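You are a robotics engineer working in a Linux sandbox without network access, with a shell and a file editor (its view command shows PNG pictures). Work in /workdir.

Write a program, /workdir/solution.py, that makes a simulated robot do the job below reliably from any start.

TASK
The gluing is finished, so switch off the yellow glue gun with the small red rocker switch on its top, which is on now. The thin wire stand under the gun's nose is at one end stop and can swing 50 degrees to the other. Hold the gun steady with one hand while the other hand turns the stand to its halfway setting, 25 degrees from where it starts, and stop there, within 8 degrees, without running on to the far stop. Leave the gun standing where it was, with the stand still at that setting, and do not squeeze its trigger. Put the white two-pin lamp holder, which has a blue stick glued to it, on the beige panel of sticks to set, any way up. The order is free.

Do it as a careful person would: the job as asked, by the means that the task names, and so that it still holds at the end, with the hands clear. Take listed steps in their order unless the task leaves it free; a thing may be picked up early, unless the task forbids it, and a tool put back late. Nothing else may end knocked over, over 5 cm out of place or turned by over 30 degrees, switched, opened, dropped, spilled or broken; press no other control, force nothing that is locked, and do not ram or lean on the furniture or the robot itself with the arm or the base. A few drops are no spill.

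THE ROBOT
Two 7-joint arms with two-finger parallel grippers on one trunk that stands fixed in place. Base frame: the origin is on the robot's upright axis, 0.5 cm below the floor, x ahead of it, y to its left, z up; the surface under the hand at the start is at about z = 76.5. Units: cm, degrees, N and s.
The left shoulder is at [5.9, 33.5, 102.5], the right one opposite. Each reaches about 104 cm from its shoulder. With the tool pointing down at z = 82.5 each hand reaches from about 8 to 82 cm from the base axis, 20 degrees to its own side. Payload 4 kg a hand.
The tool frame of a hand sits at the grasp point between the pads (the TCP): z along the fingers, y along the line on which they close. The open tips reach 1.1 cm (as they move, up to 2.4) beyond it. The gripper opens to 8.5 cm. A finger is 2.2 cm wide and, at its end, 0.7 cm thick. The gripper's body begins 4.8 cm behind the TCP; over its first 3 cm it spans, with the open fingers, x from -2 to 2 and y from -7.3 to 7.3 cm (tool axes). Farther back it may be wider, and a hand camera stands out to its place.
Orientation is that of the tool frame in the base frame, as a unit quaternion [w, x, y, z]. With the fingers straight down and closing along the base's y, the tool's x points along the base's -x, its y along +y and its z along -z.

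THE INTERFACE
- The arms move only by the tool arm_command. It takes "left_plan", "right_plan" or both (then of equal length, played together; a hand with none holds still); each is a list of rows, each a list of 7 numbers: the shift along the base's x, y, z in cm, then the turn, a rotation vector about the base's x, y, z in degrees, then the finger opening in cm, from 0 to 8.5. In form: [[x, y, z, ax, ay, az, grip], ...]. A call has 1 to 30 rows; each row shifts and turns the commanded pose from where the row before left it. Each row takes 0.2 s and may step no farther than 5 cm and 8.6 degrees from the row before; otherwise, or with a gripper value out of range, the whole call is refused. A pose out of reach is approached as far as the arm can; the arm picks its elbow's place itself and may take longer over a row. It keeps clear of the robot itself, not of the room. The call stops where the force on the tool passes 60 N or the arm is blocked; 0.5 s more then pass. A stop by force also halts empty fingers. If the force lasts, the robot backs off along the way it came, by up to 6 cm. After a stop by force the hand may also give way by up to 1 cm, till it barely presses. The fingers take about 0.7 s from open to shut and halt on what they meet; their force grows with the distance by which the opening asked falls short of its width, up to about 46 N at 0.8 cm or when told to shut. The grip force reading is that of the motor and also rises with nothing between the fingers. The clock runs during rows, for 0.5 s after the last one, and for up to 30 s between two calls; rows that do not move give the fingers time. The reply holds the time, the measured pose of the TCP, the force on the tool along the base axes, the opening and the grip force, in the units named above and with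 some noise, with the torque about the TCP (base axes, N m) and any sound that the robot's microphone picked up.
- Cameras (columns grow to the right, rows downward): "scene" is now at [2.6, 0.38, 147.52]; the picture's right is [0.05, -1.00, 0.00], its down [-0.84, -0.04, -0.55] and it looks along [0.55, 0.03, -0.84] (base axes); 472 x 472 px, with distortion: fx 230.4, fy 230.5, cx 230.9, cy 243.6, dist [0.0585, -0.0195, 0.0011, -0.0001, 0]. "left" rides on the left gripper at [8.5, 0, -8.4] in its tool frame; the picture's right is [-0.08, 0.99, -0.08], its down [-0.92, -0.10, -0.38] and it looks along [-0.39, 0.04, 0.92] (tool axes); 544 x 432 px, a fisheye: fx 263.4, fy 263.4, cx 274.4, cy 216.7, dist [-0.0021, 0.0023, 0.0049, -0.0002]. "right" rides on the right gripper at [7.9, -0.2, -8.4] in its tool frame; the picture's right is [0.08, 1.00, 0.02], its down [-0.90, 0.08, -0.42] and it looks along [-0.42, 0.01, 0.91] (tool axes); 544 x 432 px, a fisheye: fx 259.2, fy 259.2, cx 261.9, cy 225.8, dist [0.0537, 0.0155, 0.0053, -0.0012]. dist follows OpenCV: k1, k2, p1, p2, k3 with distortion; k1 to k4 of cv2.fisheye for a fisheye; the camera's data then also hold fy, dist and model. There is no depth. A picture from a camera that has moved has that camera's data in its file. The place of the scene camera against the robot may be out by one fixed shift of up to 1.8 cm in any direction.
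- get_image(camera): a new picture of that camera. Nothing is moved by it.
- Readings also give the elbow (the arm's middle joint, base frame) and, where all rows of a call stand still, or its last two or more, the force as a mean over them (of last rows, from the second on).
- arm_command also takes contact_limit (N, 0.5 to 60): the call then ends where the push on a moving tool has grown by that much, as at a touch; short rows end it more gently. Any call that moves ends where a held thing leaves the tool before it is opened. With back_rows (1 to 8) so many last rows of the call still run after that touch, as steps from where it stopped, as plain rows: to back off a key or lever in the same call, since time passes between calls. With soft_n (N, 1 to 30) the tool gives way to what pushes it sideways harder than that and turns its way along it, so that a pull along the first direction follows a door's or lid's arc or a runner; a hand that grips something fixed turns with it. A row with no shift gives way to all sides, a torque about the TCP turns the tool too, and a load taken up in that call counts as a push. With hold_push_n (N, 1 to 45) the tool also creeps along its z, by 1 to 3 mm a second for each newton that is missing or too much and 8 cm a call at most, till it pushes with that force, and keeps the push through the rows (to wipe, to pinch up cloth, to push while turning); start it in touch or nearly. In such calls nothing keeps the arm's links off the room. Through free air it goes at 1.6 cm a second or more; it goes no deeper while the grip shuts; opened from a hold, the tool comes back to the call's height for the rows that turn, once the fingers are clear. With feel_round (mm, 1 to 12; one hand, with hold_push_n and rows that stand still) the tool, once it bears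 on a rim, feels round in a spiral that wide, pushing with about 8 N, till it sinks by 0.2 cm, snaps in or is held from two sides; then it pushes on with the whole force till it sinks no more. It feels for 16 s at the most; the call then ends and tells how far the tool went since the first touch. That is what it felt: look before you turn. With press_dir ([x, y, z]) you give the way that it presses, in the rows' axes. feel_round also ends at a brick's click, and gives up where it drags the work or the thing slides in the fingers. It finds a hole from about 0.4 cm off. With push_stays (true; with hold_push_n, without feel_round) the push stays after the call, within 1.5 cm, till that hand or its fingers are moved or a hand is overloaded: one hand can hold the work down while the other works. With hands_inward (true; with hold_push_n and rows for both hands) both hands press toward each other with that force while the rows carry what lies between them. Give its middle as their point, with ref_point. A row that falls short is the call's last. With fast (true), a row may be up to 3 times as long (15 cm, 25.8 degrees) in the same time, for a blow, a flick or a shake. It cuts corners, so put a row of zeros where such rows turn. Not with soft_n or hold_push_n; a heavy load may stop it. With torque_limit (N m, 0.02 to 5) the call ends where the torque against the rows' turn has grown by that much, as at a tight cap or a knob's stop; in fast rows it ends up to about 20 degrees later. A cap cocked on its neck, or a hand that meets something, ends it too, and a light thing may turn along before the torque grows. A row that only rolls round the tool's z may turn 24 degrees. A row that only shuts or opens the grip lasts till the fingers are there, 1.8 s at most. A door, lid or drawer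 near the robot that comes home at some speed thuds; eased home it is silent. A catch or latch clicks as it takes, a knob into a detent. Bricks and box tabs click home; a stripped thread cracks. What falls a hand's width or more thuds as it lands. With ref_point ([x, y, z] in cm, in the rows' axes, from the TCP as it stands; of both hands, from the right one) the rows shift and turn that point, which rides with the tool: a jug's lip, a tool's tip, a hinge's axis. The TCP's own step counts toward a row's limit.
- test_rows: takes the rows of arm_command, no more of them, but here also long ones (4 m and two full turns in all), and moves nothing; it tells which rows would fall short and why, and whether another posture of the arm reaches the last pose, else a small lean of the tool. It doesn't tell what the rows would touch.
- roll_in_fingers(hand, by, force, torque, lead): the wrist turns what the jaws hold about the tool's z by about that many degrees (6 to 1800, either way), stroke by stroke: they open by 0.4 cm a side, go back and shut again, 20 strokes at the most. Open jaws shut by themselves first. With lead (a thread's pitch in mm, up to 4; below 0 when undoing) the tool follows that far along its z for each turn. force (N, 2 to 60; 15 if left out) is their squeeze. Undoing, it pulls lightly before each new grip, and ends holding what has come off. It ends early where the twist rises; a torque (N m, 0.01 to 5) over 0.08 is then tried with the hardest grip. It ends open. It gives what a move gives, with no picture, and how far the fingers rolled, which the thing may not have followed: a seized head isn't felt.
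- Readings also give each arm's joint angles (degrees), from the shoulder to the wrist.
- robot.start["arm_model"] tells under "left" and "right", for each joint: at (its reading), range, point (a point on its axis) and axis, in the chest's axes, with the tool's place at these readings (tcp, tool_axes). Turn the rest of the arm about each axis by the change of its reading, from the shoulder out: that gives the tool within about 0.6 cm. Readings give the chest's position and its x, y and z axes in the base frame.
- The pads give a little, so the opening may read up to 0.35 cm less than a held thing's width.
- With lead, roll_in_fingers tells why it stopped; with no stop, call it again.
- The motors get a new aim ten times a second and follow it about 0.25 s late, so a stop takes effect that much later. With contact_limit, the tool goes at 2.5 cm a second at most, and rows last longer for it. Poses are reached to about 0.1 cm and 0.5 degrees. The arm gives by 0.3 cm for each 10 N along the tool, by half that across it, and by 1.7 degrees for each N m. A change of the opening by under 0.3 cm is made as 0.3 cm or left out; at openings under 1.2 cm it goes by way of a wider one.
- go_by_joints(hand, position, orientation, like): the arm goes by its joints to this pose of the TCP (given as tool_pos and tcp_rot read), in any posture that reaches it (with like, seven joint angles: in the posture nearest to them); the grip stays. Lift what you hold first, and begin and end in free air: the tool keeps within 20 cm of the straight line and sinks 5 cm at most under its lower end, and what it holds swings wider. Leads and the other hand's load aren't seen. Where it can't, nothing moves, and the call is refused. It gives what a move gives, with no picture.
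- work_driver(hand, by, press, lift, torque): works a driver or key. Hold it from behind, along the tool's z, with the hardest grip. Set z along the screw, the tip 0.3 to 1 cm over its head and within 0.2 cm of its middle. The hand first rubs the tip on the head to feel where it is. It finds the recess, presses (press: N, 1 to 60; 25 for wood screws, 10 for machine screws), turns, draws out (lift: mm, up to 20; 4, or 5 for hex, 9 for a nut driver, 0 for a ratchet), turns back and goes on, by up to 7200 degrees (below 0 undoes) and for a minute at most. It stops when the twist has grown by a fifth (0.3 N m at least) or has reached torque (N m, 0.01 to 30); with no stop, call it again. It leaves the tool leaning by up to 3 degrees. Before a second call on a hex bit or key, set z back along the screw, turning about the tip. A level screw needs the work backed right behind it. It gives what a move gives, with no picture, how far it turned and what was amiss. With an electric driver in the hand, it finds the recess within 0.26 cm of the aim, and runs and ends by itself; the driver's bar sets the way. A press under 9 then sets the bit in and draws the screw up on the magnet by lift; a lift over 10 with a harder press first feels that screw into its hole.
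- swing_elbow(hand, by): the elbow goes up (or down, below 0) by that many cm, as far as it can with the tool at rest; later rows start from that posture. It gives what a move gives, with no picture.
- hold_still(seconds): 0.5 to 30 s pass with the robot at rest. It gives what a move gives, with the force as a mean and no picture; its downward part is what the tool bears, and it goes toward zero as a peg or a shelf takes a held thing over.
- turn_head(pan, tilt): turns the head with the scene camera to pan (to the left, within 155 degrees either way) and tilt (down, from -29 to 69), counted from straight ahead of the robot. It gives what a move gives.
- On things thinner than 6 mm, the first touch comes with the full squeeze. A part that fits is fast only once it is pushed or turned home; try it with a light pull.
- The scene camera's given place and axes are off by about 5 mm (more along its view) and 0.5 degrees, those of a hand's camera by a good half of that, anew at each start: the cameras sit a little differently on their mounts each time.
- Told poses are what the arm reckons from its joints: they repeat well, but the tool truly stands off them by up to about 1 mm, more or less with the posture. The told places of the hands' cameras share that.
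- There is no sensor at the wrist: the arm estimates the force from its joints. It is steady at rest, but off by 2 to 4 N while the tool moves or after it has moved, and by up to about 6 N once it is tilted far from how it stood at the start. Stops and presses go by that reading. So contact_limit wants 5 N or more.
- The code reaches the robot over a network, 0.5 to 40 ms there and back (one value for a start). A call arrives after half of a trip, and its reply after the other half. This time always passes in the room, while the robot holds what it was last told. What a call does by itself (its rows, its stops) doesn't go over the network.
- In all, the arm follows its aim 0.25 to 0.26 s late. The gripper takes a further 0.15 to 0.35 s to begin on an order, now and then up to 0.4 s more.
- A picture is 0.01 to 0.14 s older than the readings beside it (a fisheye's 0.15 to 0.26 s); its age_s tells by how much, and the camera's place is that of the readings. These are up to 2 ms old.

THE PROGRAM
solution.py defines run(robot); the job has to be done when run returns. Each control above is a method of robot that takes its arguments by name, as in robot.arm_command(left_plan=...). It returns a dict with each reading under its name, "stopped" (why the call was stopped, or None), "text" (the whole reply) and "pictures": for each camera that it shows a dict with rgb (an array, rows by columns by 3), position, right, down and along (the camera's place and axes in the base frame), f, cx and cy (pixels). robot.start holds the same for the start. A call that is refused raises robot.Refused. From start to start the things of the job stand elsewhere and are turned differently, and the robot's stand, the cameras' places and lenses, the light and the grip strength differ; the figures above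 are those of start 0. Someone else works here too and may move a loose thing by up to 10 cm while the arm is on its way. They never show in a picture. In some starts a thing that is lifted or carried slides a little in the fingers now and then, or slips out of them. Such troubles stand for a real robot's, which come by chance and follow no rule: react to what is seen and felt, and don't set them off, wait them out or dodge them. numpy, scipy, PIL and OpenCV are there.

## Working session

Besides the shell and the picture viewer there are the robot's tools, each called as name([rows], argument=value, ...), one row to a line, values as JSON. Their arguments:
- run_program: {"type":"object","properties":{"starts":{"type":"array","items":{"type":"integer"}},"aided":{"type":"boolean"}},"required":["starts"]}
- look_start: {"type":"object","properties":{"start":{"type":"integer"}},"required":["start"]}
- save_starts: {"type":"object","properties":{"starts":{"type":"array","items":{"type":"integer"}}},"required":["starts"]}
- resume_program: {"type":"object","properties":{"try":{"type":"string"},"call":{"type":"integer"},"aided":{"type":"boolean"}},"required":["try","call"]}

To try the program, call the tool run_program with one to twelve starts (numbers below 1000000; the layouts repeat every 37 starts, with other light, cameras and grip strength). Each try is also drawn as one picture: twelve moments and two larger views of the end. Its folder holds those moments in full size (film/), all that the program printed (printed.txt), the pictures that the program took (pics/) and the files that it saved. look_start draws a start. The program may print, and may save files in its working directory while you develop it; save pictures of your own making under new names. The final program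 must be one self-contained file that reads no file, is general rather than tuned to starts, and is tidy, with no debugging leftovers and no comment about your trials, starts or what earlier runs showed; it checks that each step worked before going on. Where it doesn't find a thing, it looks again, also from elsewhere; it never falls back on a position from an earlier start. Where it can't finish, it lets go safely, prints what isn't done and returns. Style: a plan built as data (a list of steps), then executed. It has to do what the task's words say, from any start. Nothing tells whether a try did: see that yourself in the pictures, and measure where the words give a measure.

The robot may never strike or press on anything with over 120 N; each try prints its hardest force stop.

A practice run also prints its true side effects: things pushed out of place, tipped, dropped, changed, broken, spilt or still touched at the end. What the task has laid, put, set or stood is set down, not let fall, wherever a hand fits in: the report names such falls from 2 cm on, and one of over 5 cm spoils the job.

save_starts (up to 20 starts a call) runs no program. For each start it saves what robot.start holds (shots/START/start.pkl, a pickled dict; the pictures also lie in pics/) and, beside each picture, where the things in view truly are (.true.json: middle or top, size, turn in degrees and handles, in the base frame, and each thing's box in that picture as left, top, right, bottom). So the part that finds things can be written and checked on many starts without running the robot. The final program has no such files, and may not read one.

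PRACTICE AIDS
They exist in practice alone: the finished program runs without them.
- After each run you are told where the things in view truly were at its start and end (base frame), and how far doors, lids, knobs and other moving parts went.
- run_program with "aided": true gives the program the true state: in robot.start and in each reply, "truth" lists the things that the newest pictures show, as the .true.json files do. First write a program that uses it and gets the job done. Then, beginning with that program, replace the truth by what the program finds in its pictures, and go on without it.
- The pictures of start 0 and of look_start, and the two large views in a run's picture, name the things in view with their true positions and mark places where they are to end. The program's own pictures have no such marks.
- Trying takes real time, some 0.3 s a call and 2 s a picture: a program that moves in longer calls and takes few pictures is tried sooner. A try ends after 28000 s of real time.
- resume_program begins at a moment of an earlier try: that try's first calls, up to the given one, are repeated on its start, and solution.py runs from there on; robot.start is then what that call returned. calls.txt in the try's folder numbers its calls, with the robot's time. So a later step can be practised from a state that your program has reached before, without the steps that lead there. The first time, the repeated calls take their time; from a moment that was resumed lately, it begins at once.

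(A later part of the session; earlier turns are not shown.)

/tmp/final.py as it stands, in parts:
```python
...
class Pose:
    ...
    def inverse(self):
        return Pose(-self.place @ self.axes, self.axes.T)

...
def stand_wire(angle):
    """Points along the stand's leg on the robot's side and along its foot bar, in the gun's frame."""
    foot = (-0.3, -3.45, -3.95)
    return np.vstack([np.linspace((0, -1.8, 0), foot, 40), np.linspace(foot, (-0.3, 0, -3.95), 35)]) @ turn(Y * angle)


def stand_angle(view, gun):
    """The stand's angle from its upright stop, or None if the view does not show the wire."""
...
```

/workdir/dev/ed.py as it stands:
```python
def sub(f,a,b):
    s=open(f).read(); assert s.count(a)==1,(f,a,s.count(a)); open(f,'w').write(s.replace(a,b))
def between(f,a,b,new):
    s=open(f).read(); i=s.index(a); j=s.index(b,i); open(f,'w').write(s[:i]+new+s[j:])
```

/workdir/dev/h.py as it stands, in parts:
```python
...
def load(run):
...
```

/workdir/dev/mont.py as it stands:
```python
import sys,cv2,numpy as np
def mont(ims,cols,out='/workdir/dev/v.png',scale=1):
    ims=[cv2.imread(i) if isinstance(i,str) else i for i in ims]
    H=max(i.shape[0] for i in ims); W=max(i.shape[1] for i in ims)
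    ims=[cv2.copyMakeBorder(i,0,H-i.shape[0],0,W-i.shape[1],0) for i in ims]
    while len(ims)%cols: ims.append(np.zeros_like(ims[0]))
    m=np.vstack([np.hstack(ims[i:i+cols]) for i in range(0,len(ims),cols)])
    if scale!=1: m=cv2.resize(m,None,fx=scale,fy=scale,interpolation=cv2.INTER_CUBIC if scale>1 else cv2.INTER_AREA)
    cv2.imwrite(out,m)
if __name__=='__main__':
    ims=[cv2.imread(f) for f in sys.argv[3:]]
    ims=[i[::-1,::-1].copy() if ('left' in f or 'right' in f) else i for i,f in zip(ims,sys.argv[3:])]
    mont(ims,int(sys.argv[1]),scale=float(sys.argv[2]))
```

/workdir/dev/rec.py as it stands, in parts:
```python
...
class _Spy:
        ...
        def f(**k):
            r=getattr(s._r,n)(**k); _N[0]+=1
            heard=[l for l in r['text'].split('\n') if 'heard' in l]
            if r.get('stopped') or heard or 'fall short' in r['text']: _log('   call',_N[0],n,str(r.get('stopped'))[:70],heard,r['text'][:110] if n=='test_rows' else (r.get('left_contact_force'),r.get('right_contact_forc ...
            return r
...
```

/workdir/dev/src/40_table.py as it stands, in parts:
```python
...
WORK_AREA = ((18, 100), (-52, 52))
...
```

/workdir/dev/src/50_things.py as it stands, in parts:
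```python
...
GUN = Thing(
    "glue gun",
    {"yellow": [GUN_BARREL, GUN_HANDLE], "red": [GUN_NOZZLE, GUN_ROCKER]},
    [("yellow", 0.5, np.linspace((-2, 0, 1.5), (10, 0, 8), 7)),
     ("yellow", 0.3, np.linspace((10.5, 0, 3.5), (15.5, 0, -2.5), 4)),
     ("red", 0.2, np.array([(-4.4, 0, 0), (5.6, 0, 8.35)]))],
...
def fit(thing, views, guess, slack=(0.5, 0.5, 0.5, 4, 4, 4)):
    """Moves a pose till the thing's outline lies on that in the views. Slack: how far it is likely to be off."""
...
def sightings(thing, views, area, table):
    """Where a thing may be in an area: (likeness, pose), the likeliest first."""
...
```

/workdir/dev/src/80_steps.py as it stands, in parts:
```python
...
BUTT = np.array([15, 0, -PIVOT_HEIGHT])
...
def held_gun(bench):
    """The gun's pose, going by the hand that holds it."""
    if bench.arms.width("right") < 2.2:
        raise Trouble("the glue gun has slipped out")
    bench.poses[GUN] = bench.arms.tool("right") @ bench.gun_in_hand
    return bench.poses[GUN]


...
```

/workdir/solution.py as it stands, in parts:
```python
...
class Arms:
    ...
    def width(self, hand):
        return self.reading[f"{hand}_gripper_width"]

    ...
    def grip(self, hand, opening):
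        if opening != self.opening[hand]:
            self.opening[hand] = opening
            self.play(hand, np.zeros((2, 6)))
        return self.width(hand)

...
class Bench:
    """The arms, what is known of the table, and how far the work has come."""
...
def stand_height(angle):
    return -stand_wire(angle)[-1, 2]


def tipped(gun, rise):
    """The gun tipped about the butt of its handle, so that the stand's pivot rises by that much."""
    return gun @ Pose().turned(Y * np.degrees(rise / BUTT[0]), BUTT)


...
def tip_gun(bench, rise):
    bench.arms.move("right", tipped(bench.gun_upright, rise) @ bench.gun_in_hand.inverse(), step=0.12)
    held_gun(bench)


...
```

View /workdir/runs/025_start110/film.png

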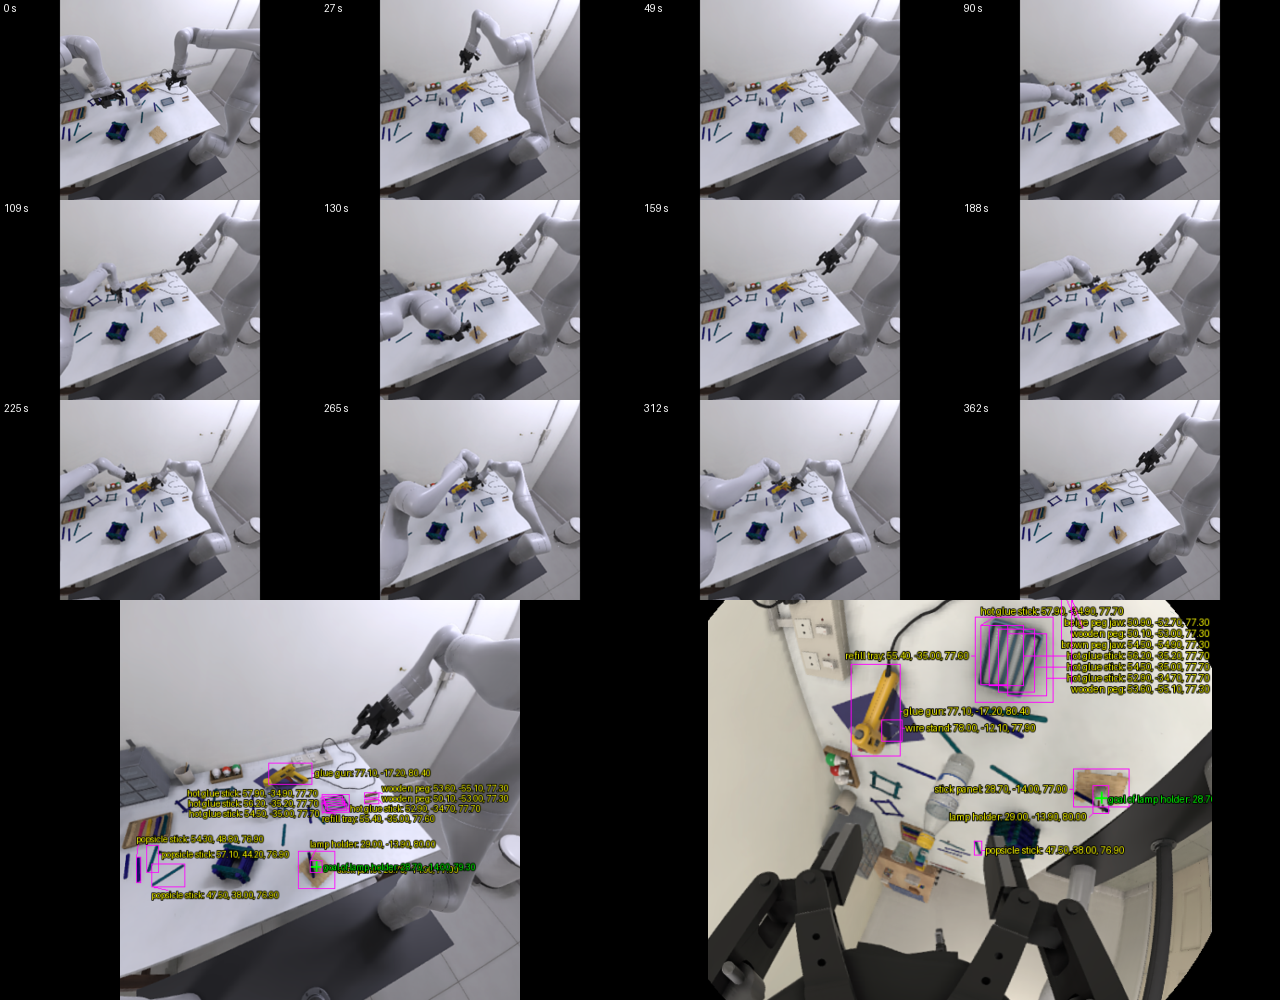

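```bash
cd /workdir/dev && cat h.py; sed -n 30,56p ../runs/025_start110/log.txt; python brief.py 022
```

```text
"""dev harness: loads src/*.py into this namespace, plus saved runs"""
import glob,pickle,sys,time
for _f in sorted(glob.glob('/workdir/dev/src/*.py')): exec(compile(open(_f).read(),_f,'exec'))
from mont import mont
np.set_printoptions(precision=2,suppress=True,linewidth=170)
def tr(v,name):
    return next((t for t in v.truth if t['name']==name),None)
def tr_any(V,name):
    return next((t for v in V for t in v.truth if t['name']==name),None)
class VL(list): pass
def load(run):
    n=9 if run<'010' else 8
    import os
    S=pickle.load(open(f'/workdir/runs/{run}/shots.pkl','rb')); V=VL()
    for r in S:
        if not r.get('pose'): continue
        (h,pic),=r['pictures'].items(); v=View(pic,h,Pose(*r['pose']),r.get('w',0),r.get('other',np.zeros((0,4)))); v.truth=r.get('truth',[]); V.append(v)
    if run in('006_start2','008_start2'): run='007_start2'
    c=f'/workdir/dev/cal_{run}.pkl'
    if not os.path.exists(c):
        t,F=calibrate(V[:n]); pickle.dump((t,{h:(f.place,f.axes) for h,f in F.items()}),open(c,'wb'))
    V.table,F=pickle.load(open(c,'rb')); V.faults={h:Pose(*f) for h,f in F.items()}
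    for v in V: v.correct(V.faults[v.hand])
    return V
def err(P,T,pt=(0,0,0)): return np.r_[T.inverse()(P(pt))-pt,turn_between(T.axes,P.axes)@T.axes]
def true_gun(v):
    V=v if isinstance(v,list) else [v]
    g=tr_any(V,'glue gun'); st=tr_any(V,'wire stand'); sw=tr_any(V,'glue gun switch')
    y=-unit(st['axis']); x=unit(np.cross(y,Z)); G=np.column_stack([x,y,np.cross(x,y)])@turn(Y*(30-g['tilt']))
    O=[np.array(st['pivot']),g['centre']-G@[6.45,0,-.2]]+([sw['pivot']-G@[5.7,0,8.17]] if sw else [])
    return Pose(np.mean(O,0),G)
OLD=[r.split('/')[-1] for r in sorted(glob.glob('/workdir/runs/00[79]_*'))]; RUNS=['010_start%d'%s for s in(2,3,13,16,21,26,35)]
def bgr(v): return np.clip(v.colour[:,:,::-1]*200,0,255).astype(np.uint8).copy()
def true_holder(V):
    l=tr_any(V,'lamp holder'); p=np.array(l['centre'])-turn(Z*(l['yaw']-180))@[0,.5,0]; p[2]=l['centre'][2]-2.75
    return Pose(p,turn(Z*(l['yaw']-166.2)))
def ortho(v,pose,xr,yr,res,layer=None):
    g=lattice(np.arange(yr[1],yr[0],-1/res),np.arange(xr[0],xr[1],1/res),[0])[:,:,0][...,[1,0,2]]
    uv=v.project(pose(g)).astype(np.float32)
    return cv2.remap(bgr(v) if layer is None else layer,uv[...,0],uv[...,1],cv2.INTER_CUBIC)
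def overlay(v,thing,pose,half=13,size=400,mid=(0,0,0)):
    p=pose(mid); c=v.project(p); s=260*half/length(v.place-p); k=size/2/s
    M=np.array([[k,0,size/2-c[0]*k],[0,k,size/2-c[1]*k]])
    im=cv2.warpAffine(bgr(v),M,(size,size),flags=cv2.INTER_CUBIC)
    g=(lattice(np.arange(0,size,2),np.arange(0,size,2))[...,::-1].reshape(-1,2)+.5-M[:,2])/k
    B=pose.inverse()
    for l,parts in thing.outlines.items():
        m=cv2.resize(miss_distance(parts,B(v.place),v.rays(g)@B.axes.T).reshape(size//2,-1),(size,size))
        cv2.drawContours(im,cv2.findContours((m<0).astype(np.uint8),1,1)[0],-1,(0,255,0),1)
    return im
   cpu 4.1 w 8.53 8.53 [-18   2   3  99 -25  60  27] [-36  24  -7  72 -32  87 -54]
   table 76.97299755127457
== look closely at the glue gun t 178.6 shot 25 call 107
   sight glue gun [0.9  0.75] [ 78.47 -11.17  80.88] up [-0.02 -0.02  1.  ]
   sight glue gun [0.92 0.82] [ 78.49 -11.26  80.81] up [-0.01 -0.02  1.  ]
   cpu 4.2 w 8.53 8.53 [ 43  54   1  48  16  46 -54] [-36  24  -7  72 -32  87 -54]
== hold the glue gun by its handle t 195.9 shot 28 call 122
   choose hold_gun dislike 0.00 crowd 0.07 [ 75.88 -24.95  81.24] hd 81 tilt 39 top 12.1
   confirm glue gun 0.92 of 0.95
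   confirm glue gun 0.91 of 0.95
   confirm glue gun 0.86 of 0.88
   stand [2.25, -2.5, -0.25] None None
   cpu 1.6 w 0.0 2.92 [ 40  50   0  54  17  43 -53] [-11  68  -5  45 -37  71 -78]
== switch the glue gun off t 221.1 shot 33 call 149
   choose switch_off dislike 0.00 crowd 0.00 [ 78.16 -14.26  91.93] hd -64 tilt 44 top 19.3
   glow 0.92854905
   call 156 arm_command stopped in row 15 (left hand): the force on the tool changed by as muc [] ([-2.5, 1.9, 1.9], [-0.4, -0.2, 0.5])
   glow 0.875778
   confirm glue gun 0.85 of 0.87
   stand [1.0, -1.75, -0.25] None None
   choose switch_off dislike 0.00 crowd 0.00 [ 78.25 -14.51  91.89] hd -64 tilt 44 top 19.3
   glow 0.8975033
   call 181 arm_command stopped in row 24 (left hand): the force on the tool changed by as muc ['heard: click'] ([-3.2, 3.7, 0.1], [0.8, -0.5, 0.5])
   glow 0.71863467
   cpu 1.3 w 0.0 2.92 [ 12  60 -32  46  -1  44 -18] [-12  68  -5  45 -37  71 -78]
== turn the stand halfway t 258.7 shot 40 call 184
   confirm glue gun 0.85 of 0.88
022_start100 L.84/.67 L.98/.68 carry_(d0.42 c0.00 top6.7) P.74 stop P.94 L.96/.55 s1.5,-1.25,1.25=None g0.94 click g0.70 s1,-1,1.75=None s14.5,14.25,15=None s21.75,21,22=None s22.5,24.25,23.75=None
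022_start101 L.8/.69 L.98/.69 carry_(d0.20 c0.00 top6.7) P.71 stop P.91 L.96/.6 s1.75,-3.75,-1.25=None g0.92 click g0.69 s1.75,-1.5,0=None s20.25,17,21=None s24.5,21,24.5=None s24,21.5,25=None
022_start102 L.75/.65 L.98/.7 carry_(d0.43 c0.08 top6.6) P.68 stop P.87 L.91/.59 s1,-0.5,2=None g0.96 click g0.72 s1.25,-1,1.5=None s10.5,11,11=None s21.5,20.25,20.75=None s25.75,23.75,25=None s25,24,25=None
022_start103 L.76/.63 L.98/.76 carry_(d0.64 c0.00 top6.8) P.68 stop P.94 L.94/.58 s1.25,-1.25,0=None g0.89 stop g0.97 s1.75,-3,0.5=None g0.94 stop g0.91 s-0.25,-2.5,0.25=None g0.95 click g0.73 s1.5,0,-0.5=None s23.25,18.75,20.25=None s24,20.25,23.75=None s26.25,24.5,25.5=None
022_start104 L.78/.68 L.97/.7 carry_(d0.00 c0.00 top6.8) P.79 stop P.92 L.96/.55 s2.75,-1.25,1=None g0.94 click g0.75 s0.25,0.25,0.25=None s15.25,15.25,16.25=None s26.75,26.25,28.25=None s23.5,21.25,22.25=None s23.25,23.5,25=None
022_start105 L.87/.66 L.98/.68 carry_(d0.52 c0.00 top6.5) P.73 stop P.94 L.96/.6 s-0.5,-4,-1.25=None g0.93 click g0.72 s1.25,-1.25,-1.25=None s20.75,16.5,20=None s24.75,18.75,23.75=None s24.25,21.25,25.25=None
022_start106 L.84/.66 L.98/.67 carry_(d0.52 c0.00 top6.8) P.61 stop P.96 L.97/.55 s1.5,0,1.75=None g0.98 click g0.76 s1.25,0,-0.75=None s12.25,12.75,13.75=None s20.25,22,21=None s20.5,21.5,21.5=None s20.75,21.5,22.5=None
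022_start107 L.82/.64 L.98/.65 carry_(d0.00 c0.00 top6.7) P.72 stop P.94 L.96/.55 s2.25,0.25,0.75=None g0.93 click g0.71 s1.75,-0.75,1=None s20,18.5,19.25=None s24.5,23.5,24=None s24.25,23.25,25=None
022_start108 L.87/.63 L.98/.71 carry_(d0.10 c0.00 top6.6) P.77 stop P.9 L.98/.49 s0.75,-0.25,1.5=None g0.92 click g0.72 s2.25,0.25,0.5=None s11.25,12.75,14.25=None s23.25,21,23=None s22.5,22.75,22.75=None
022_start109 L.76/.66 L.98/.67 carry_(d0.00 c0.00 top6.6) P.74 stop P.92 L.96/.59 s2.5,-1.5,1=None g0.91 click g0.74 s3,-1,0.75=None s15,14,16=None s22.75,20,22=None s22.5,21.25,23=None
```

```bash
cd /workdir/dev && cat > t40.py <<'E'
from h import *
import re
from multiprocessing import Pool
def one(run):
    V=load(run); S=pickle.load(open(f'/workdir/runs/{run}/shots.pkl','rb'))
    L=open(f'/workdir/runs/{run}/log.txt').read()
    sh=lambda n:int(re.search('== '+n+r'.* shot (\d+)',L)[1])
    a,b,c,d=sh('hold the glue'),sh('switch the'),sh('turn the stand'),sh('let go of')
    def rt(i):
        r=S[i]['reading']; return Pose(r['right_tool_pos'],Rotation.from_quat(np.roll(r['right_tcp_rot'],-1)).as_matrix())
    out=[run]
    g=sightings(GUN,V[a-3:a],WORK_AREA,V.table)[0][1]
    def show(n,i,g):
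        st=np.median([x for v in V[i:i+3] if (x:=stand_angle(v,g)) is not None])
        r=S[i]['reading']
        out.append(f'  {n:7s} pivot z {g.place[2]-V.table:.2f} foot {g(stand_wire(st)[-1])[2]-V.table:.2f} butt {g(BUTT)[2]-V.table:.2f} roll {np.degrees(g.axes[2,1]):.1f} pitch {np.degrees(g.axes[2,0]):.1f} stand {st:.1f} inhand {(rt(i).inverse()@g).place} F {r["right_contact_force"]} T {r["right_wrist_torque"]}')
    show('free',a-3,g)
    g=fit(GUN,V[b-3:b],g); show('held',b-3,g); ih=rt(b-3).inverse()@g
    for i in range(c,d,3):
        g=fit(GUN,V[i:i+3],rt(i)@ih); ih=rt(i).inverse()@g; show('lifted',i,g)
    g=sightings(GUN,V[d:d+3],WORK_AREA,V.table)[0][1]; show('end',d,g)
    return '\n'.join(out)
if __name__=='__main__':
    with Pool(4) as p:
        for o in p.map(one,sys.argv[1:]): print(o)
E
nproc; python t40.py 025_start110 025_start103 025_start112 025_start114 025_start113 022_start101
```

```text
2
025_start110
  free    pivot z 3.85 foot -0.09 butt -0.29 roll -1.5 pitch -0.3 stand -0.1 inhand [ -7.31 -13.68  47.18] F [-0.3, 1.3, 1.1] T [0.03, -0.1, 0.06]
  held    pivot z 3.83 foot -0.12 butt -0.25 roll -0.9 pitch -0.1 stand -0.8 inhand [-10.55  -0.02   9.11] F [-0.3, -0.2, 0.8] T [0.27, -0.17, 0.11]
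  lifted  pivot z 4.31 foot 0.39 butt -0.41 roll -1.2 pitch -2.6 stand -1.8 inhand [-10.54  -0.05   9.18] F [0.5, 0.8, -2.0] T [0.04, -0.08, 0.19]
  lifted  pivot z 4.34 foot 0.43 butt -0.27 roll -0.9 pitch -2.1 stand 16.2 inhand [-10.51  -0.09   9.23] F [0.3, 1.1, -1.3] T [-0.1, -0.02, 0.12]
  lifted  pivot z 4.41 foot 0.64 butt -0.39 roll -1.2 pitch -2.9 stand 25.0 inhand [-10.46  -0.1    9.29] F [2.1, 0.5, -1.6] T [0.04, 0.27, 0.26]
  end     pivot z 3.37 foot -0.20 butt -0.36 roll 0.3 pitch 1.2 stand 28.8 inhand [-10.66   1.39  19.52] F [0.8, 1.2, 0.6] T [-0.03, 0.03, 0.12]
025_start103
  free    pivot z 3.87 foot -0.07 butt -0.31 roll -1.3 pitch -0.5 stand 0.0 inhand [-14.92 -18.32  53.85] F [-2.0, 0.2, -0.7] T [0.29, -0.56, 0.14]
  held    pivot z 3.86 foot -0.09 butt -0.34 roll -1.1 pitch -0.6 stand 0.8 inhand [-10.46   0.68   8.88] F [-1.1, -0.2, 1.3] T [0.07, -0.2, 0.0]
  lifted  pivot z 4.16 foot 0.23 butt -0.54 roll -1.5 pitch -2.5 stand 0.5 inhand [-10.4    0.6    8.99] F [-0.8, 0.4, 2.5] T [-0.38, -0.21, -0.02]
  lifted  pivot z 4.54 foot 0.72 butt -0.16 roll -0.7 pitch -2.5 stand 22.2 inhand [-10.43   0.62   8.88] F [-2.5, -0.8, -0.3] T [-0.32, -0.48, -0.04]
  end     pivot z 3.61 foot -0.11 butt -0.40 roll 1.3 pitch 0.1 stand 24.2 inhand [-10.73   1.65  19.2 ] F [-1.9, -1.2, 0.3] T [0.15, -0.29, 0.0]
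025_start112
  free    pivot z 3.83 foot -0.11 butt -0.33 roll -1.6 pitch -0.4 stand 0.0 inhand [ -9.6  -16.22  49.67] F [0.9, 0.3, 0.0] T [-0.17, 0.16, 0.16]
  held    pivot z 3.77 foot -0.17 butt -0.41 roll -1.4 pitch -0.5 stand -0.8 inhand [-10.68  -0.06   9.08] F [1.4, -1.5, 0.3] T [0.03, 0.01, 0.24]
  lifted  pivot z 4.09 foot 0.16 butt -0.63 roll -1.2 pitch -2.6 stand 0.2 inhand [-10.57  -0.1    9.16] F [0.8, -1.3, 0.7] T [-0.19, 0.15, 0.18]
  lifted  pivot z 4.30 foot 0.45 butt -0.50 roll -1.4 pitch -2.9 stand 21.0 inhand [-10.61  -0.07   9.11] F [1.3, -1.1, -2.0] T [-0.26, 0.18, 0.2]
  lifted  pivot z 4.39 foot 0.56 butt -0.39 roll -1.6 pitch -2.8 stand 21.5 inhand [-10.62  -0.11   9.14] F [0.8, -1.0, -1.8] T [-0.21, 0.24, 0.0]
  lifted  pivot z 4.23 foot 0.42 butt -0.61 roll -1.5 pitch -3.0 stand 23.5 inhand [-10.55  -0.15   9.2 ] F [1.2, -1.1, -1.6] T [-0.26, 0.08, 0.22]
  end     pivot z 3.49 foot -0.21 butt -0.43 roll -0.2 pitch 0.5 stand 25.0 inhand [-10.54   0.97  19.48] F [1.1, -1.8, 0.0] T [0.18, 0.15, 0.23]
025_start114
  free    pivot z 3.83 foot -0.11 butt -0.35 roll -1.3 pitch -0.5 stand 0.2 inhand [-16.81 -17.16  55.  ] F [0.3, 0.9, -0.2] T [0.26, 0.17, 0.01]
  held    pivot z 3.87 foot -0.07 butt -0.44 roll -1.0 pitch -1.0 stand 0.0 inhand [-10.67   1.07   8.87] F [0.8, 0.9, -0.7] T [0.25, 0.05, 0.02]
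  lifted  pivot z 3.75 foot -0.20 butt -0.49 roll 0.7 pitch -0.7 stand 0.2 inhand [-10.31   1.01   9.35] F [0.5, 0.5, -0.1] T [0.2, 0.16, 0.05]
  lifted  pivot z 4.39 foot 0.57 butt -0.35 roll -1.7 pitch -2.6 stand 22.5 inhand [-10.25   0.95   9.39] F [1.1, 0.4, -0.8] T [0.19, 0.27, 0.18]
  end     pivot z 3.56 foot -0.21 butt -0.47 roll 0.2 pitch 0.1 stand 22.0 inhand [-10.39   1.73  19.13] F [2.1, 0.6, 0.0] T [0.48, 0.38, 0.27]
025_start113
  free    pivot z 3.91 foot -0.03 butt -0.21 roll -1.2 pitch -0.3 stand -1.2 inhand [-14.24 -21.07  54.41] F [-0.8, 0.4, 0.5] T [-0.07, -0.07, 0.07]
  held    pivot z 3.88 foot -0.08 butt -0.27 roll -1.7 pitch -0.4 stand 1.8 inhand [-10.54   2.05   8.63] F [-0.6, 0.2, 3.5] T [-0.22, -0.1, 0.1]
  lifted  pivot z 3.87 foot -0.08 butt -0.81 roll -0.1 pitch -2.4 stand 2.5 inhand [-10.29   1.48   9.18] F [-0.1, -0.2, 2.3] T [-0.37, 0.15, 0.07]
  lifted  pivot z 4.29 foot 0.36 butt -0.00 roll -0.7 pitch -0.9 stand 12.0 inhand [-10.23   1.22   9.24] F [-1.0, -0.5, -0.7] T [-0.35, 0.09, 0.1]
  lifted  pivot z 4.34 foot 0.53 butt -0.38 roll -1.6 pitch -2.6 stand 22.5 inhand [-10.15   1.15   9.33] F [-0.4, -1.7, 0.0] T [-0.3, 0.05, 0.1]
  end     pivot z 3.64 foot -0.08 butt -0.29 roll 0.1 pitch 0.5 stand 24.0 inhand [-10.56   3.03  18.86] F [-2.0, -0.3, 1.2] T [-0.14, -0.1, 0.1]
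022_start101
  free    pivot z 3.87 foot -0.08 butt -0.33 roll -1.4 pitch -0.6 stand 0.8 inhand [-11.38 -18.15  51.52] F [-1.0, 1.2, 0.5] T [-0.32, -0.25, 0.2]
  held    pivot z 3.78 foot -0.16 butt -0.45 roll 0.1 pitch -0.7 stand -1.2 inhand [-10.56   0.47   8.93] F [0.7, 0.8, 0.2] T [-0.23, -0.04, 0.24]
  lifted  pivot z 4.24 foot 0.31 butt -0.56 roll -0.0 pitch -2.9 stand -0.2 inhand [-10.57   0.37   9.02] F [-2.9, -0.1, -1.4] T [0.03, -0.55, -0.06]
  lifted  pivot z 4.34 foot 0.48 butt -0.38 roll 0.1 pitch -2.6 stand 19.8 inhand [-10.53   0.39   9.  ] F [-1.1, 0.6, -2.1] T [-0.35, -0.13, 0.12]
  lifted  pivot z 4.36 foot 0.58 butt -0.49 roll 0.4 pitch -3.1 stand 24.8 inhand [-10.57   0.37   8.99] F [-1.2, 1.6, -2.2] T [-0.54, -0.32, -0.07]
  end     pivot z 3.58 foot -0.14 butt -0.35 roll 0.9 pitch 0.5 stand 24.0 inhand [-10.52   1.21  19.11] F [-1.4, 2.0, -1.9] T [-0.37, -0.38, -0.1]
```

```bash
cd /workdir/dev && cat > mk11.py <<'E'
from h import *
import re
run,hover=sys.argv[1],float(sys.argv[2])
import os
c=f'/tmp/st_{run}.pkl'
if not os.path.exists(c):
    V=load(run); S=pickle.load(open(f'/workdir/runs/{run}/shots.pkl','rb'))
    L=open(f'/workdir/runs/{run}/log.txt').read()
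    sh=lambda n:int(re.search('== '+n+r'.* shot (\d+)',L)[1])
    a,b,cc,d=sh('hold the glue'),sh('switch the'),sh('turn the stand'),sh('let go of')
    def rt(i):
        r=S[i]['reading']; return Pose(r['right_tool_pos'],Rotation.from_quat(np.roll(r['right_tcp_rot'],-1)).as_matrix())
    st=lambda i,g:np.median([x for v in V[i:i+3] if (x:=stand_angle(v,g)) is not None])
    g=sightings(GUN,V[a-3:a],WORK_AREA,V.table)[0][1]
    g=fit(GUN,V[b-3:b],g); ih=rt(b-3).inverse()@g; up=tipped(g,stand_height(0)-stand_height(st(b-3,g)))
    for i in range(cc,d,3):
        g=fit(GUN,V[i:i+3],rt(i)@ih); ih=rt(i).inverse()@g; s=st(i,g)
    pickle.dump(([up.place.tolist(),up.axes.tolist()],[ih.place.tolist(),ih.axes.tolist()],float(s),re.search(r'== let go of.* call (\d+)',L)[1]),open(c,'wb'))
up,ih,s,call=pickle.load(open(c,'rb'))
src=''.join(open(f).read() for f in sorted(glob.glob('src/*.py')))
open('../solution.py','w').write(src+f'''
def run(robot):
    b=Bench(robot); b.arms.opening={{'left':0,'right':0}}; b.gun_upright=Pose(*{up}); b.gun_in_hand=Pose(*{ih}); b.stand={s}
    def p(n):
        r=robot.get_image(camera='left'); print(n,[(t['now'],t['pivot'][2]) for t in r['truth'] if t['name']=='wire stand'],b.arms.reading['right_contact_force'],b.arms.reading['right_wrist_torque'])
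    p('before')
    tip_gun(b,stand_height(b.stand)-stand_height(0)+{hover}); p('lowered')
    b.arms.grip('right',b.arms.width('right')+.6); p('crack'); b.arms.grip('right',6.5); p('open')
''')
print(call)
E
python mk11.py 025_start110 0; sed -n 240,250p ../runs/025_start110/calls.txt | cut -c1-160
```

```text
244
240 306.2 s test_rows
241 306.2 s test_rows
242 307.3 s arm_command
243 308.3 s hold_still
244 308.3 s get_image
245 311.8 s arm_command
246 312.9 s arm_command
247 314.2 s arm_command
248 316.1 s arm_command
249 316.1 s test_rows
250 316.1 s test_rows
```

resume_program(try="025_start110", call=244, aided=true)

```text
start 110: the program ran to its end; ended at 316 s after 7 calls; force stops 0; side effects: the hand isn't clear of gun; picture: runs/026_start110/film.png
truly, at the start (base frame, cm): glue gun middle [77.3, -17.6, 80.6], turned 80.0 degrees; wire stand middle [78.5, -11.1, 78.1], turned to 0.0 degrees (shut 0.0, open 50.0); lamp holder middle [70.1, 6.8, 79.6], turned 156.0 degrees; stick panel middle [28.7, -13.9, 77.0], turned -158.0 degrees; stick lamp shade middle [40.3, 13.0, 81.2], turned -32.0 degrees; lid middle [66.3, 21.6, 97.8], turned -173.0 degrees; hot glue stick middle [52.9, -34.7, 77.7], turned -93.0 degrees; hot glue stick middle [54.5, -35.0, 77.7], turned -91.0 degrees; hot glue stick middle [56.2, -35.2, 77.7], turned -93.0 degrees; refill tray middle [55.4, -35.0, 77.6], turned -92.0 degrees; hot glue stick middle [57.9, -34.9, 77.7], turned -91.0 degrees; popsicle stick middle [51.6, -24.4, 76.9], turned 13.0 degrees; popsicle stick middle [54.4, -21.2, 76.9], turned -14.0 degrees; wooden peg middle [50.1, -53.0, 77.3], turned -93.0 degrees; popsicle stick middle [48.0, -6.7, 76.9], turned 160.0 degrees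; beige peg jaw middle [50.9, -52.7, 77.3], turned to -0.0 degrees (shut 0.0, open 19.0)
truly, at the end (base frame, cm): glue gun switch middle [77.3, -16.2, 88.8], turned to -10.0 degrees (shut -10.0, open 10.0); glue gun middle [77.1, -17.1, 80.4], turned 79.0 degrees; wire stand middle [78.1, -12.0, 77.9], turned to 27.6 degrees (shut 0.0, open 50.0); lamp holder middle [29.0, -13.9, 80.0], turned 156.0 degrees; stick panel middle [28.7, -14.0, 77.0], turned -158.0 degrees; glue gun trigger middle [77.0, -17.7, 81.9], turned to -0.0 degrees (shut 0.0, open 20.0); hot glue stick middle [76.5, -20.5, 89.0], turned 79.0 degrees; first table socket switch middle [87.6, -29.0, 80.5], turned to -10.0 degrees (shut -10.0, open 10.0); drip card middle [81.6, -11.7, 76.9], its own corners [[68.8, -10.3, 76.8], [75.9, -23.2, 76.9], [94.3, -13.1, 76.8], [87.2, -0.2, 76.8]], 100% lying open; second table socket switch middle [87.3, -36.5, 80.5], turned to -10.0 degrees (shut -10.0, open 10.0); popsicle stick middle [62.3, -11.3, 76.9], turned 133.0 degrees; hot glue stick middle [57.9, -34.9, 77.7], turned -91.0 degrees; popsicle stick middle [54.4, -21.2, 76.9], turned -14.0 degrees; third table socket switch middle [87.1, -44.0, 80.5], turned to -10.0 degrees (shut -10.0, open 10.0); hot glue stick middle [56.2, -35.2, 77.7], turned -93.0 degrees; refill tray middle [55.4, -35.0, 77.6], turned -92.0 degrees
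truly, parts that move: wire stand turns from 0 (shut) to 50 (open) degrees: 0 at the start, 0 to 27.6 on the way, 27.6 at the end; beige peg jaw turns from 0 (shut) to 19 (open) degrees: -0 at the start, -0 to -0 on the way, -0 at the end; brown peg jaw turns from 0 (shut) to 19 (open) degrees: -0 at the start, -0 to -0 on the way, -0 at the end; glue gun trigger turns from 0 (shut) to 20 (open) degrees: -0 at the start, -0 to -0 on the way, -0 at the end; first table socket switch turns from -10 (shut) to 10 (open) degrees: -10 at the start, -10 to -10 on the way, -10 at the end; second table socket switch turns from -10 (shut) to 10 (open) degrees: -10 at the start, -10 to -10 on the way, -10 at the end; third table socket switch turns from -10 (shut) to 10 (open) degrees: -10 at the start, -10 to -10 on the way, -10 at the end; glue gun switch turns from -10 (shut) to 10 (open) degrees: -10 at the start, -10 to -10 on the way, -10 at the end
before [(22.1, 81.6)] [1.6, 0.4, -1.8] [0.1, 0.06, 0.23]
lowered [(22.1, 80.8)] [0.9, 0.4, -1.9] [0.1, 0.04, 0.12]
crack [(27.6, 80.5)] [1.9, 1.4, 0.4] [0.11, 0.14, 0.25]
open [(27.6, 80.5)] [1.8, 0.9, 0.8] [0.12, 0.15, 0.21]
```

```bash
cd /workdir/dev && python - <<'E'
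from ed import sub
sub('mk11.py',"""    tip_gun(b,stand_height(b.stand)-stand_height(0)+{hover}); p('lowered')
""","""    for hv in np.arange(0,{hover}-.01,-.1) if {hover}<0 else [{hover}]:
        tip_gun(b,stand_height(b.stand)-stand_height(0)+hv); b.arms.reading=robot.hold_still(seconds=.5); p('lowered %.1f'%hv)
""")
E
python mk11.py 025_start110 -0.7
```

```text
244
```

resume_program(try="025_start110", call=244, aided=true)

```text
start 110: the program ran to its end; ended at 329 s after 29 calls; force stops 0; side effects: the hand isn't clear of gun; picture: runs/027_start110/film.png
truly, at the start (base frame, cm): glue gun middle [77.3, -17.6, 80.6], turned 80.0 degrees; wire stand middle [78.5, -11.1, 78.1], turned to 0.0 degrees (shut 0.0, open 50.0); lamp holder middle [70.1, 6.8, 79.6], turned 156.0 degrees; stick panel middle [28.7, -13.9, 77.0], turned -158.0 degrees; stick lamp shade middle [40.3, 13.0, 81.2], turned -32.0 degrees; lid middle [66.3, 21.6, 97.8], turned -173.0 degrees; hot glue stick middle [52.9, -34.7, 77.7], turned -93.0 degrees; hot glue stick middle [54.5, -35.0, 77.7], turned -91.0 degrees; hot glue stick middle [56.2, -35.2, 77.7], turned -93.0 degrees; refill tray middle [55.4, -35.0, 77.6], turned -92.0 degrees; hot glue stick middle [57.9, -34.9, 77.7], turned -91.0 degrees; popsicle stick middle [51.6, -24.4, 76.9], turned 13.0 degrees; popsicle stick middle [54.4, -21.2, 76.9], turned -14.0 degrees; wooden peg middle [50.1, -53.0, 77.3], turned -93.0 degrees; popsicle stick middle [48.0, -6.7, 76.9], turned 160.0 degrees; beige peg jaw middle [50.9, -52.7, 77.3], turned to -0.0 degrees (shut 0.0, open 19.0)
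truly, at the end (base frame, cm): glue gun switch middle [77.5, -15.5, 88.1], turned to -10.0 degrees (shut -10.0, open 10.0); glue gun middle [77.2, -17.1, 79.8], turned 79.0 degrees; wire stand middle [78.0, -13.0, 77.6], turned to 50.0 degrees (shut 0.0, open 50.0); lamp holder middle [29.0, -13.9, 80.0], turned 156.0 degrees; stick panel middle [28.7, -14.0, 77.0], turned -158.0 degrees; glue gun trigger middle [77.1, -17.5, 81.3], turned to -0.0 degrees (shut 0.0, open 20.0); hot glue stick middle [76.7, -19.8, 88.6], turned 79.0 degrees; first table socket switch middle [87.6, -29.0, 80.5], turned to -10.0 degrees (shut -10.0, open 10.0); drip card middle [81.4, -12.3, 76.9], its own corners [[68.6, -10.6, 76.8], [75.5, -23.7, 76.9], [94.1, -14.0, 76.8], [87.2, -0.9, 76.8]], 100% lying open; second table socket switch middle [87.3, -36.5, 80.5], turned to -10.0 degrees (shut -10.0, open 10.0); popsicle stick middle [62.3, -11.3, 76.9], turned 133.0 degrees; hot glue stick middle [57.9, -34.9, 77.7], turned -91.0 degrees; popsicle stick middle [54.4, -21.2, 76.9], turned -14.0 degrees; third table socket switch middle [87.1, -44.0, 80.5], turned to -10.0 degrees (shut -10.0, open 10.0); hot glue stick middle [56.2, -35.2, 77.7], turned -93.0 degrees; refill tray middle [55.4, -35.0, 77.6], turned -92.0 degrees
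truly, parts that move: wire stand turns from 0 (shut) to 50 (open) degrees: 0 at the start, 0 to 50 on the way, 50 at the end; beige peg jaw turns from 0 (shut) to 19 (open) degrees: -0 at the start, -0 to -0 on the way, -0 at the end; glue gun switch turns from -10 (shut) to 10 (open) degrees: -10 at the start, -10 to -10 on the way, -10 at the end; glue gun trigger turns from 0 (shut) to 20 (open) degrees: -0 at the start, -0 to -0 on the way, -0 at the end; first table socket switch turns from -10 (shut) to 10 (open) degrees: -10 at the start, -10 to -10 on the way, -10 at the end; second table socket switch turns from -10 (shut) to 10 (open) degrees: -10 at the start, -10 to -10 on the way, -10 at the end; third table socket switch turns from -10 (shut) to 10 (open) degrees: -10 at the start, -10 to -10 on the way, -10 at the end
before [(22.1, 81.6)] [1.6, 0.4, -1.8] [0.1, 0.06, 0.23]
lowered 0.0 [(22.1, 80.8)] [1.6, 0.1, -1.6] [0.11, 0.05, 0.18]
lowered -0.1 [(22.3, 80.7)] [0.7, -0.1, -1.1] [0.09, -0.04, 0.05]
lowered -0.2 [(22.4, 80.6)] [0.5, 0.4, -1.1] [0.07, -0.07, 0.02]
lowered -0.3 [(22.5, 80.6)] [0.5, 0.4, -1.2] [0.07, -0.06, 0.02]
lowered -0.4 [(28.2, 80.4)] [0.2, 1.4, 0.4] [0.35, -0.21, 0.07]
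lowered -0.5 [(29.5, 80.4)] [0.3, 1.7, 0.9] [0.55, -0.22, 0.16]
lowered -0.6 [(42.2, 79.9)] [-0.5, -0.1, -1.2] [0.17, -0.1, 0.1]
lowered -0.7 [(42.3, 80.1)] [0.3, -0.9, -1.6] [0.2, -0.03, 0.11]
crack [(50.0, 79.4)] [0.1, -0.1, 1.3] [0.24, -0.07, 0.18]
open [(50.0, 79.4)] [0.1, -0.1, 1.3] [0.22, -0.07, 0.17]
```

```bash
cd /workdir/dev; cat > t41.py <<'E'
from h import *
import re
from multiprocessing import Pool
def one(run):
    V=load(run); S=pickle.load(open(f'/workdir/runs/{run}/shots.pkl','rb'))
    L=open(f'/workdir/runs/{run}/log.txt').read()
    sh=lambda n:int(re.search('== '+n+r'.* shot (\d+)',L)[1])
    a,b,c,d=sh('hold the glue'),sh('switch the'),sh('turn the stand'),sh('let go of')
    def rt(i):
        r=S[i]['reading']; return Pose(r['right_tool_pos'],Rotation.from_quat(np.roll(r['right_tcp_rot'],-1)).as_matrix())
    g=sightings(GUN,V[a-3:a],WORK_AREA,V.table)[0][1]; z0=g.place[2]
    g=fit(GUN,V[b-3:b],g); ih=rt(b-1).inverse()@g; up=g.place[2]; out=[run,'free %+.2f |'%(z0-up)]
    for i in range(c,d,3):
        pr=[(rt(k)@ih).place[2] for k in range(i,i+3)]
        g=fit(GUN,V[i:i+3],rt(i+2)@ih); ih=rt(i+2).inverse()@g
        out.append('arm %+.2f(%.2f) fit %+.2f |'%(pr[2]-up-.6,np.ptp(pr),g.place[2]-pr[2]))
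    g=sightings(GUN,V[d:d+3],WORK_AREA,V.table)[0][1]
    st=np.median([x for v in V[d:d+3] if (x:=stand_angle(v,g)) is not None])
    out.append('end %+.2f'%(g.place[2]-stand_height(st)+stand_height(0)-up))
    return ' '.join(out)
if __name__=='__main__':
    with Pool(2) as p:
        for o in p.map(one,[r.split('/')[-1] for r in sorted(glob.glob('/workdir/runs/02[25]_*'))]): print(o)
E
python t41.py
```

```text
022_start100 free +0.02 | arm -0.17(0.00) fit -0.24 | arm +0.06(0.02) fit -0.33 | arm +0.02(0.04) fit -0.32 | end +0.03
022_start101 free +0.08 | arm -0.11(0.02) fit -0.05 | arm -0.02(0.00) fit -0.03 | arm -0.05(0.01) fit +0.02 | end +0.02
022_start102 free +0.02 | arm -0.10(0.08) fit -0.08 | arm -0.08(0.02) fit +0.03 | arm -0.06(0.03) fit -0.01 | arm -0.02(0.01) fit -0.03 | end -0.06
022_start103 free +0.13 | arm -0.15(0.01) fit -0.04 | arm -0.16(0.03) fit +0.11 | arm +0.05(0.04) fit -0.01 | end +0.07
022_start104 free +0.02 | arm -0.09(0.03) fit +0.00 | arm -0.08(0.05) fit -0.04 | arm +0.06(0.01) fit -0.09 | arm -0.02(0.01) fit -0.06 | end +0.00
022_start105 free +0.04 | arm -0.06(0.04) fit -0.07 | arm -0.06(0.01) fit -0.04 | arm +0.03(0.04) fit +0.03 | end -0.02
022_start106 free +0.00 | arm -0.06(0.02) fit -0.07 | arm -0.14(0.01) fit +0.04 | arm -0.05(0.00) fit +0.04 | arm +0.00(0.01) fit -0.07 | end -0.02
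022_start107 free +0.11 | arm -0.09(0.02) fit -0.06 | arm -0.05(0.02) fit -0.07 | arm +0.07(0.02) fit -0.18 | end +0.10
022_start108 free +0.00 | arm -0.11(0.02) fit -0.04 | arm -0.09(0.00) fit -0.07 | arm +0.06(0.00) fit -0.07 | end -0.09
022_start109 free +0.09 | arm -0.11(0.00) fit -0.01 | arm -0.01(0.01) fit -0.06 | arm -0.02(0.02) fit +0.00 | end -0.00
025_start103 free +0.01 | arm -0.17(0.00) fit -0.12 | arm -0.03(0.00) fit +0.11 | end -0.02
025_start110 free +0.03 | arm -0.09(0.03) fit -0.03 | arm -0.00(0.00) fit -0.09 | arm +0.05(0.01) fit -0.06 | end -0.11
025_start111 free -0.02 | arm -0.05(0.00) fit -0.06 | arm -0.02(0.01) fit +0.02 | arm -0.03(0.00) fit -0.01 | end -0.01
025_start112 free +0.06 | arm -0.14(0.00) fit -0.17 | arm -0.15(0.02) fit +0.06 | arm +0.00(0.01) fit +0.02 | arm -0.04(0.01) fit -0.10 | end -0.04
025_start113 free +0.03 | arm -0.12(0.03) fit -0.48 | arm -0.06(0.04) fit -0.11 | arm -0.03(0.02) fit -0.10 | end -0.02
025_start114 free -0.04 | arm -0.12(0.02) fit -0.60 | arm -0.01(0.01) fit -0.06 | end -0.13
025_start115 free +0.07 | arm -0.15(0.03) fit -0.04 | arm -0.09(0.00) fit +0.05 | arm +0.04(0.01) fit -0.10 | arm -0.03(0.06) fit -0.11 | arm +0.03(0.01) fit +0.08 | end +0.00
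025_start116 free +0.11 | arm -0.07(0.00) fit -0.09 | arm -0.00(0.02) fit -0.04 | end +0.04
025_start117 free +0.03 | arm -0.10(0.00) fit -0.02 | arm -0.13(0.02) fit -0.06 | arm -0.04(0.00) fit -0.02 | arm +0.02(0.02) fit +0.03 | end -0.08
025_start118 free +0.10 | arm -0.13(0.00) fit -0.01 | arm -0.03(0.03) fit -0.05 | arm +0.03(0.01) fit -0.05 | arm -0.08(0.05) fit +0.08 | end -0.05
```

```bash
cd /workdir/dev && python - <<'E'
from ed import sub
sub('mk11.py',"""b.arms.reading['right_contact_force'],""","""'arm %.2f'%(held_gun(b).place[2]-b.gun_upright.place[2]-stand_height(b.stand)+stand_height(0)),b.arms.reading['right_contact_force'],""")
E
python mk11.py 025_start110 0.25
```

```text
244
```

resume_program(try="025_start110", call=244, aided=true)

```text
start 110: the program ran to its end; ended at 316 s after 8 calls; force stops 0; side effects: the hand isn't clear of gun; picture: runs/028_start110/film.png
truly, at the start (base frame, cm): glue gun middle [77.3, -17.6, 80.6], turned 80.0 degrees; wire stand middle [78.5, -11.1, 78.1], turned to 0.0 degrees (shut 0.0, open 50.0); lamp holder middle [70.1, 6.8, 79.6], turned 156.0 degrees; stick panel middle [28.7, -13.9, 77.0], turned -158.0 degrees; stick lamp shade middle [40.3, 13.0, 81.2], turned -32.0 degrees; lid middle [66.3, 21.6, 97.8], turned -173.0 degrees; hot glue stick middle [52.9, -34.7, 77.7], turned -93.0 degrees; hot glue stick middle [54.5, -35.0, 77.7], turned -91.0 degrees; hot glue stick middle [56.2, -35.2, 77.7], turned -93.0 degrees; refill tray middle [55.4, -35.0, 77.6], turned -92.0 degrees; hot glue stick middle [57.9, -34.9, 77.7], turned -91.0 degrees; popsicle stick middle [51.6, -24.4, 76.9], turned 13.0 degrees; popsicle stick middle [54.4, -21.2, 76.9], turned -14.0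 degrees; wooden peg middle [50.1, -53.0, 77.3], turned -93.0 degrees; popsicle stick middle [48.0, -6.7, 76.9], turned 160.0 degrees; beige peg jaw middle [50.9, -52.7, 77.3], turned to -0.0 degrees (shut 0.0, open 19.0)
truly, at the end (base frame, cm): glue gun switch middle [77.2, -15.9, 88.8], turned to -10.0 degrees (shut -10.0, open 10.0); glue gun middle [77.0, -16.9, 80.4], turned 80.0 degrees; wire stand middle [77.8, -11.9, 77.9], turned to 30.2 degrees (shut 0.0, open 50.0); lamp holder middle [29.0, -13.9, 80.0], turned 156.0 degrees; stick panel middle [28.7, -14.0, 77.0], turned -158.0 degrees; glue gun trigger middle [76.9, -17.4, 81.9], turned to -0.0 degrees (shut 0.0, open 20.0); hot glue stick middle [76.4, -20.2, 88.9], turned 80.0 degrees; first table socket switch middle [87.6, -29.0, 80.5], turned to -10.0 degrees (shut -10.0, open 10.0); drip card middle [81.6, -11.7, 76.9], its own corners [[68.8, -10.3, 76.8], [75.9, -23.3, 76.9], [94.3, -13.2, 76.8], [87.2, -0.2, 76.8]], 100% lying open; second table socket switch middle [87.3, -36.5, 80.5], turned to -10.0 degrees (shut -10.0, open 10.0); popsicle stick middle [62.3, -11.3, 76.9], turned 133.0 degrees; hot glue stick middle [57.9, -34.9, 77.7], turned -91.0 degrees; third table socket switch middle [87.1, -44.0, 80.5], turned to -10.0 degrees (shut -10.0, open 10.0); popsicle stick middle [54.4, -21.2, 76.9], turned -14.0 degrees; hot glue stick middle [56.2, -35.2, 77.7], turned -93.0 degrees; refill tray middle [55.4, -35.0, 77.6], turned -92.0 degrees
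truly, parts that move: wire stand turns from 0 (shut) to 50 (open) degrees: 0 at the start, 0 to 30.2 on the way, 30.2 at the end; beige peg jaw turns from 0 (shut) to 19 (open) degrees: -0 at the start, -0 to -0 on the way, -0 at the end; glue gun switch turns from -10 (shut) to 10 (open) degrees: -10 at the start, -10 to -10 on the way, -10 at the end; glue gun trigger turns from 0 (shut) to 20 (open) degrees: -0 at the start, -0 to -0 on the way, -0 at the end; first table socket switch turns from -10 (shut) to 10 (open) degrees: -10 at the start, -10 to -10 on the way, -10 at the end; second table socket switch turns from -10 (shut) to 10 (open) degrees: -10 at the start, -10 to -10 on the way, -10 at the end; third table socket switch turns from -10 (shut) to 10 (open) degrees: -10 at the start, -10 to -10 on the way, -10 at the end
before [(22.1, 81.6)] arm 0.81 [1.6, 0.4, -1.8] [0.1, 0.06, 0.23]
lowered 0.2 [(22.1, 81.1)] arm 0.29 [1.5, -0.3, -1.8] [0.18, 0.06, 0.23]
crack [(30.2, 80.4)] arm 0.23 [1.7, -0.1, 0.8] [0.29, 0.15, 0.3]
open [(30.2, 80.4)] arm 0.24 [1.6, -0.2, 0.8] [0.3, 0.14, 0.29]
```

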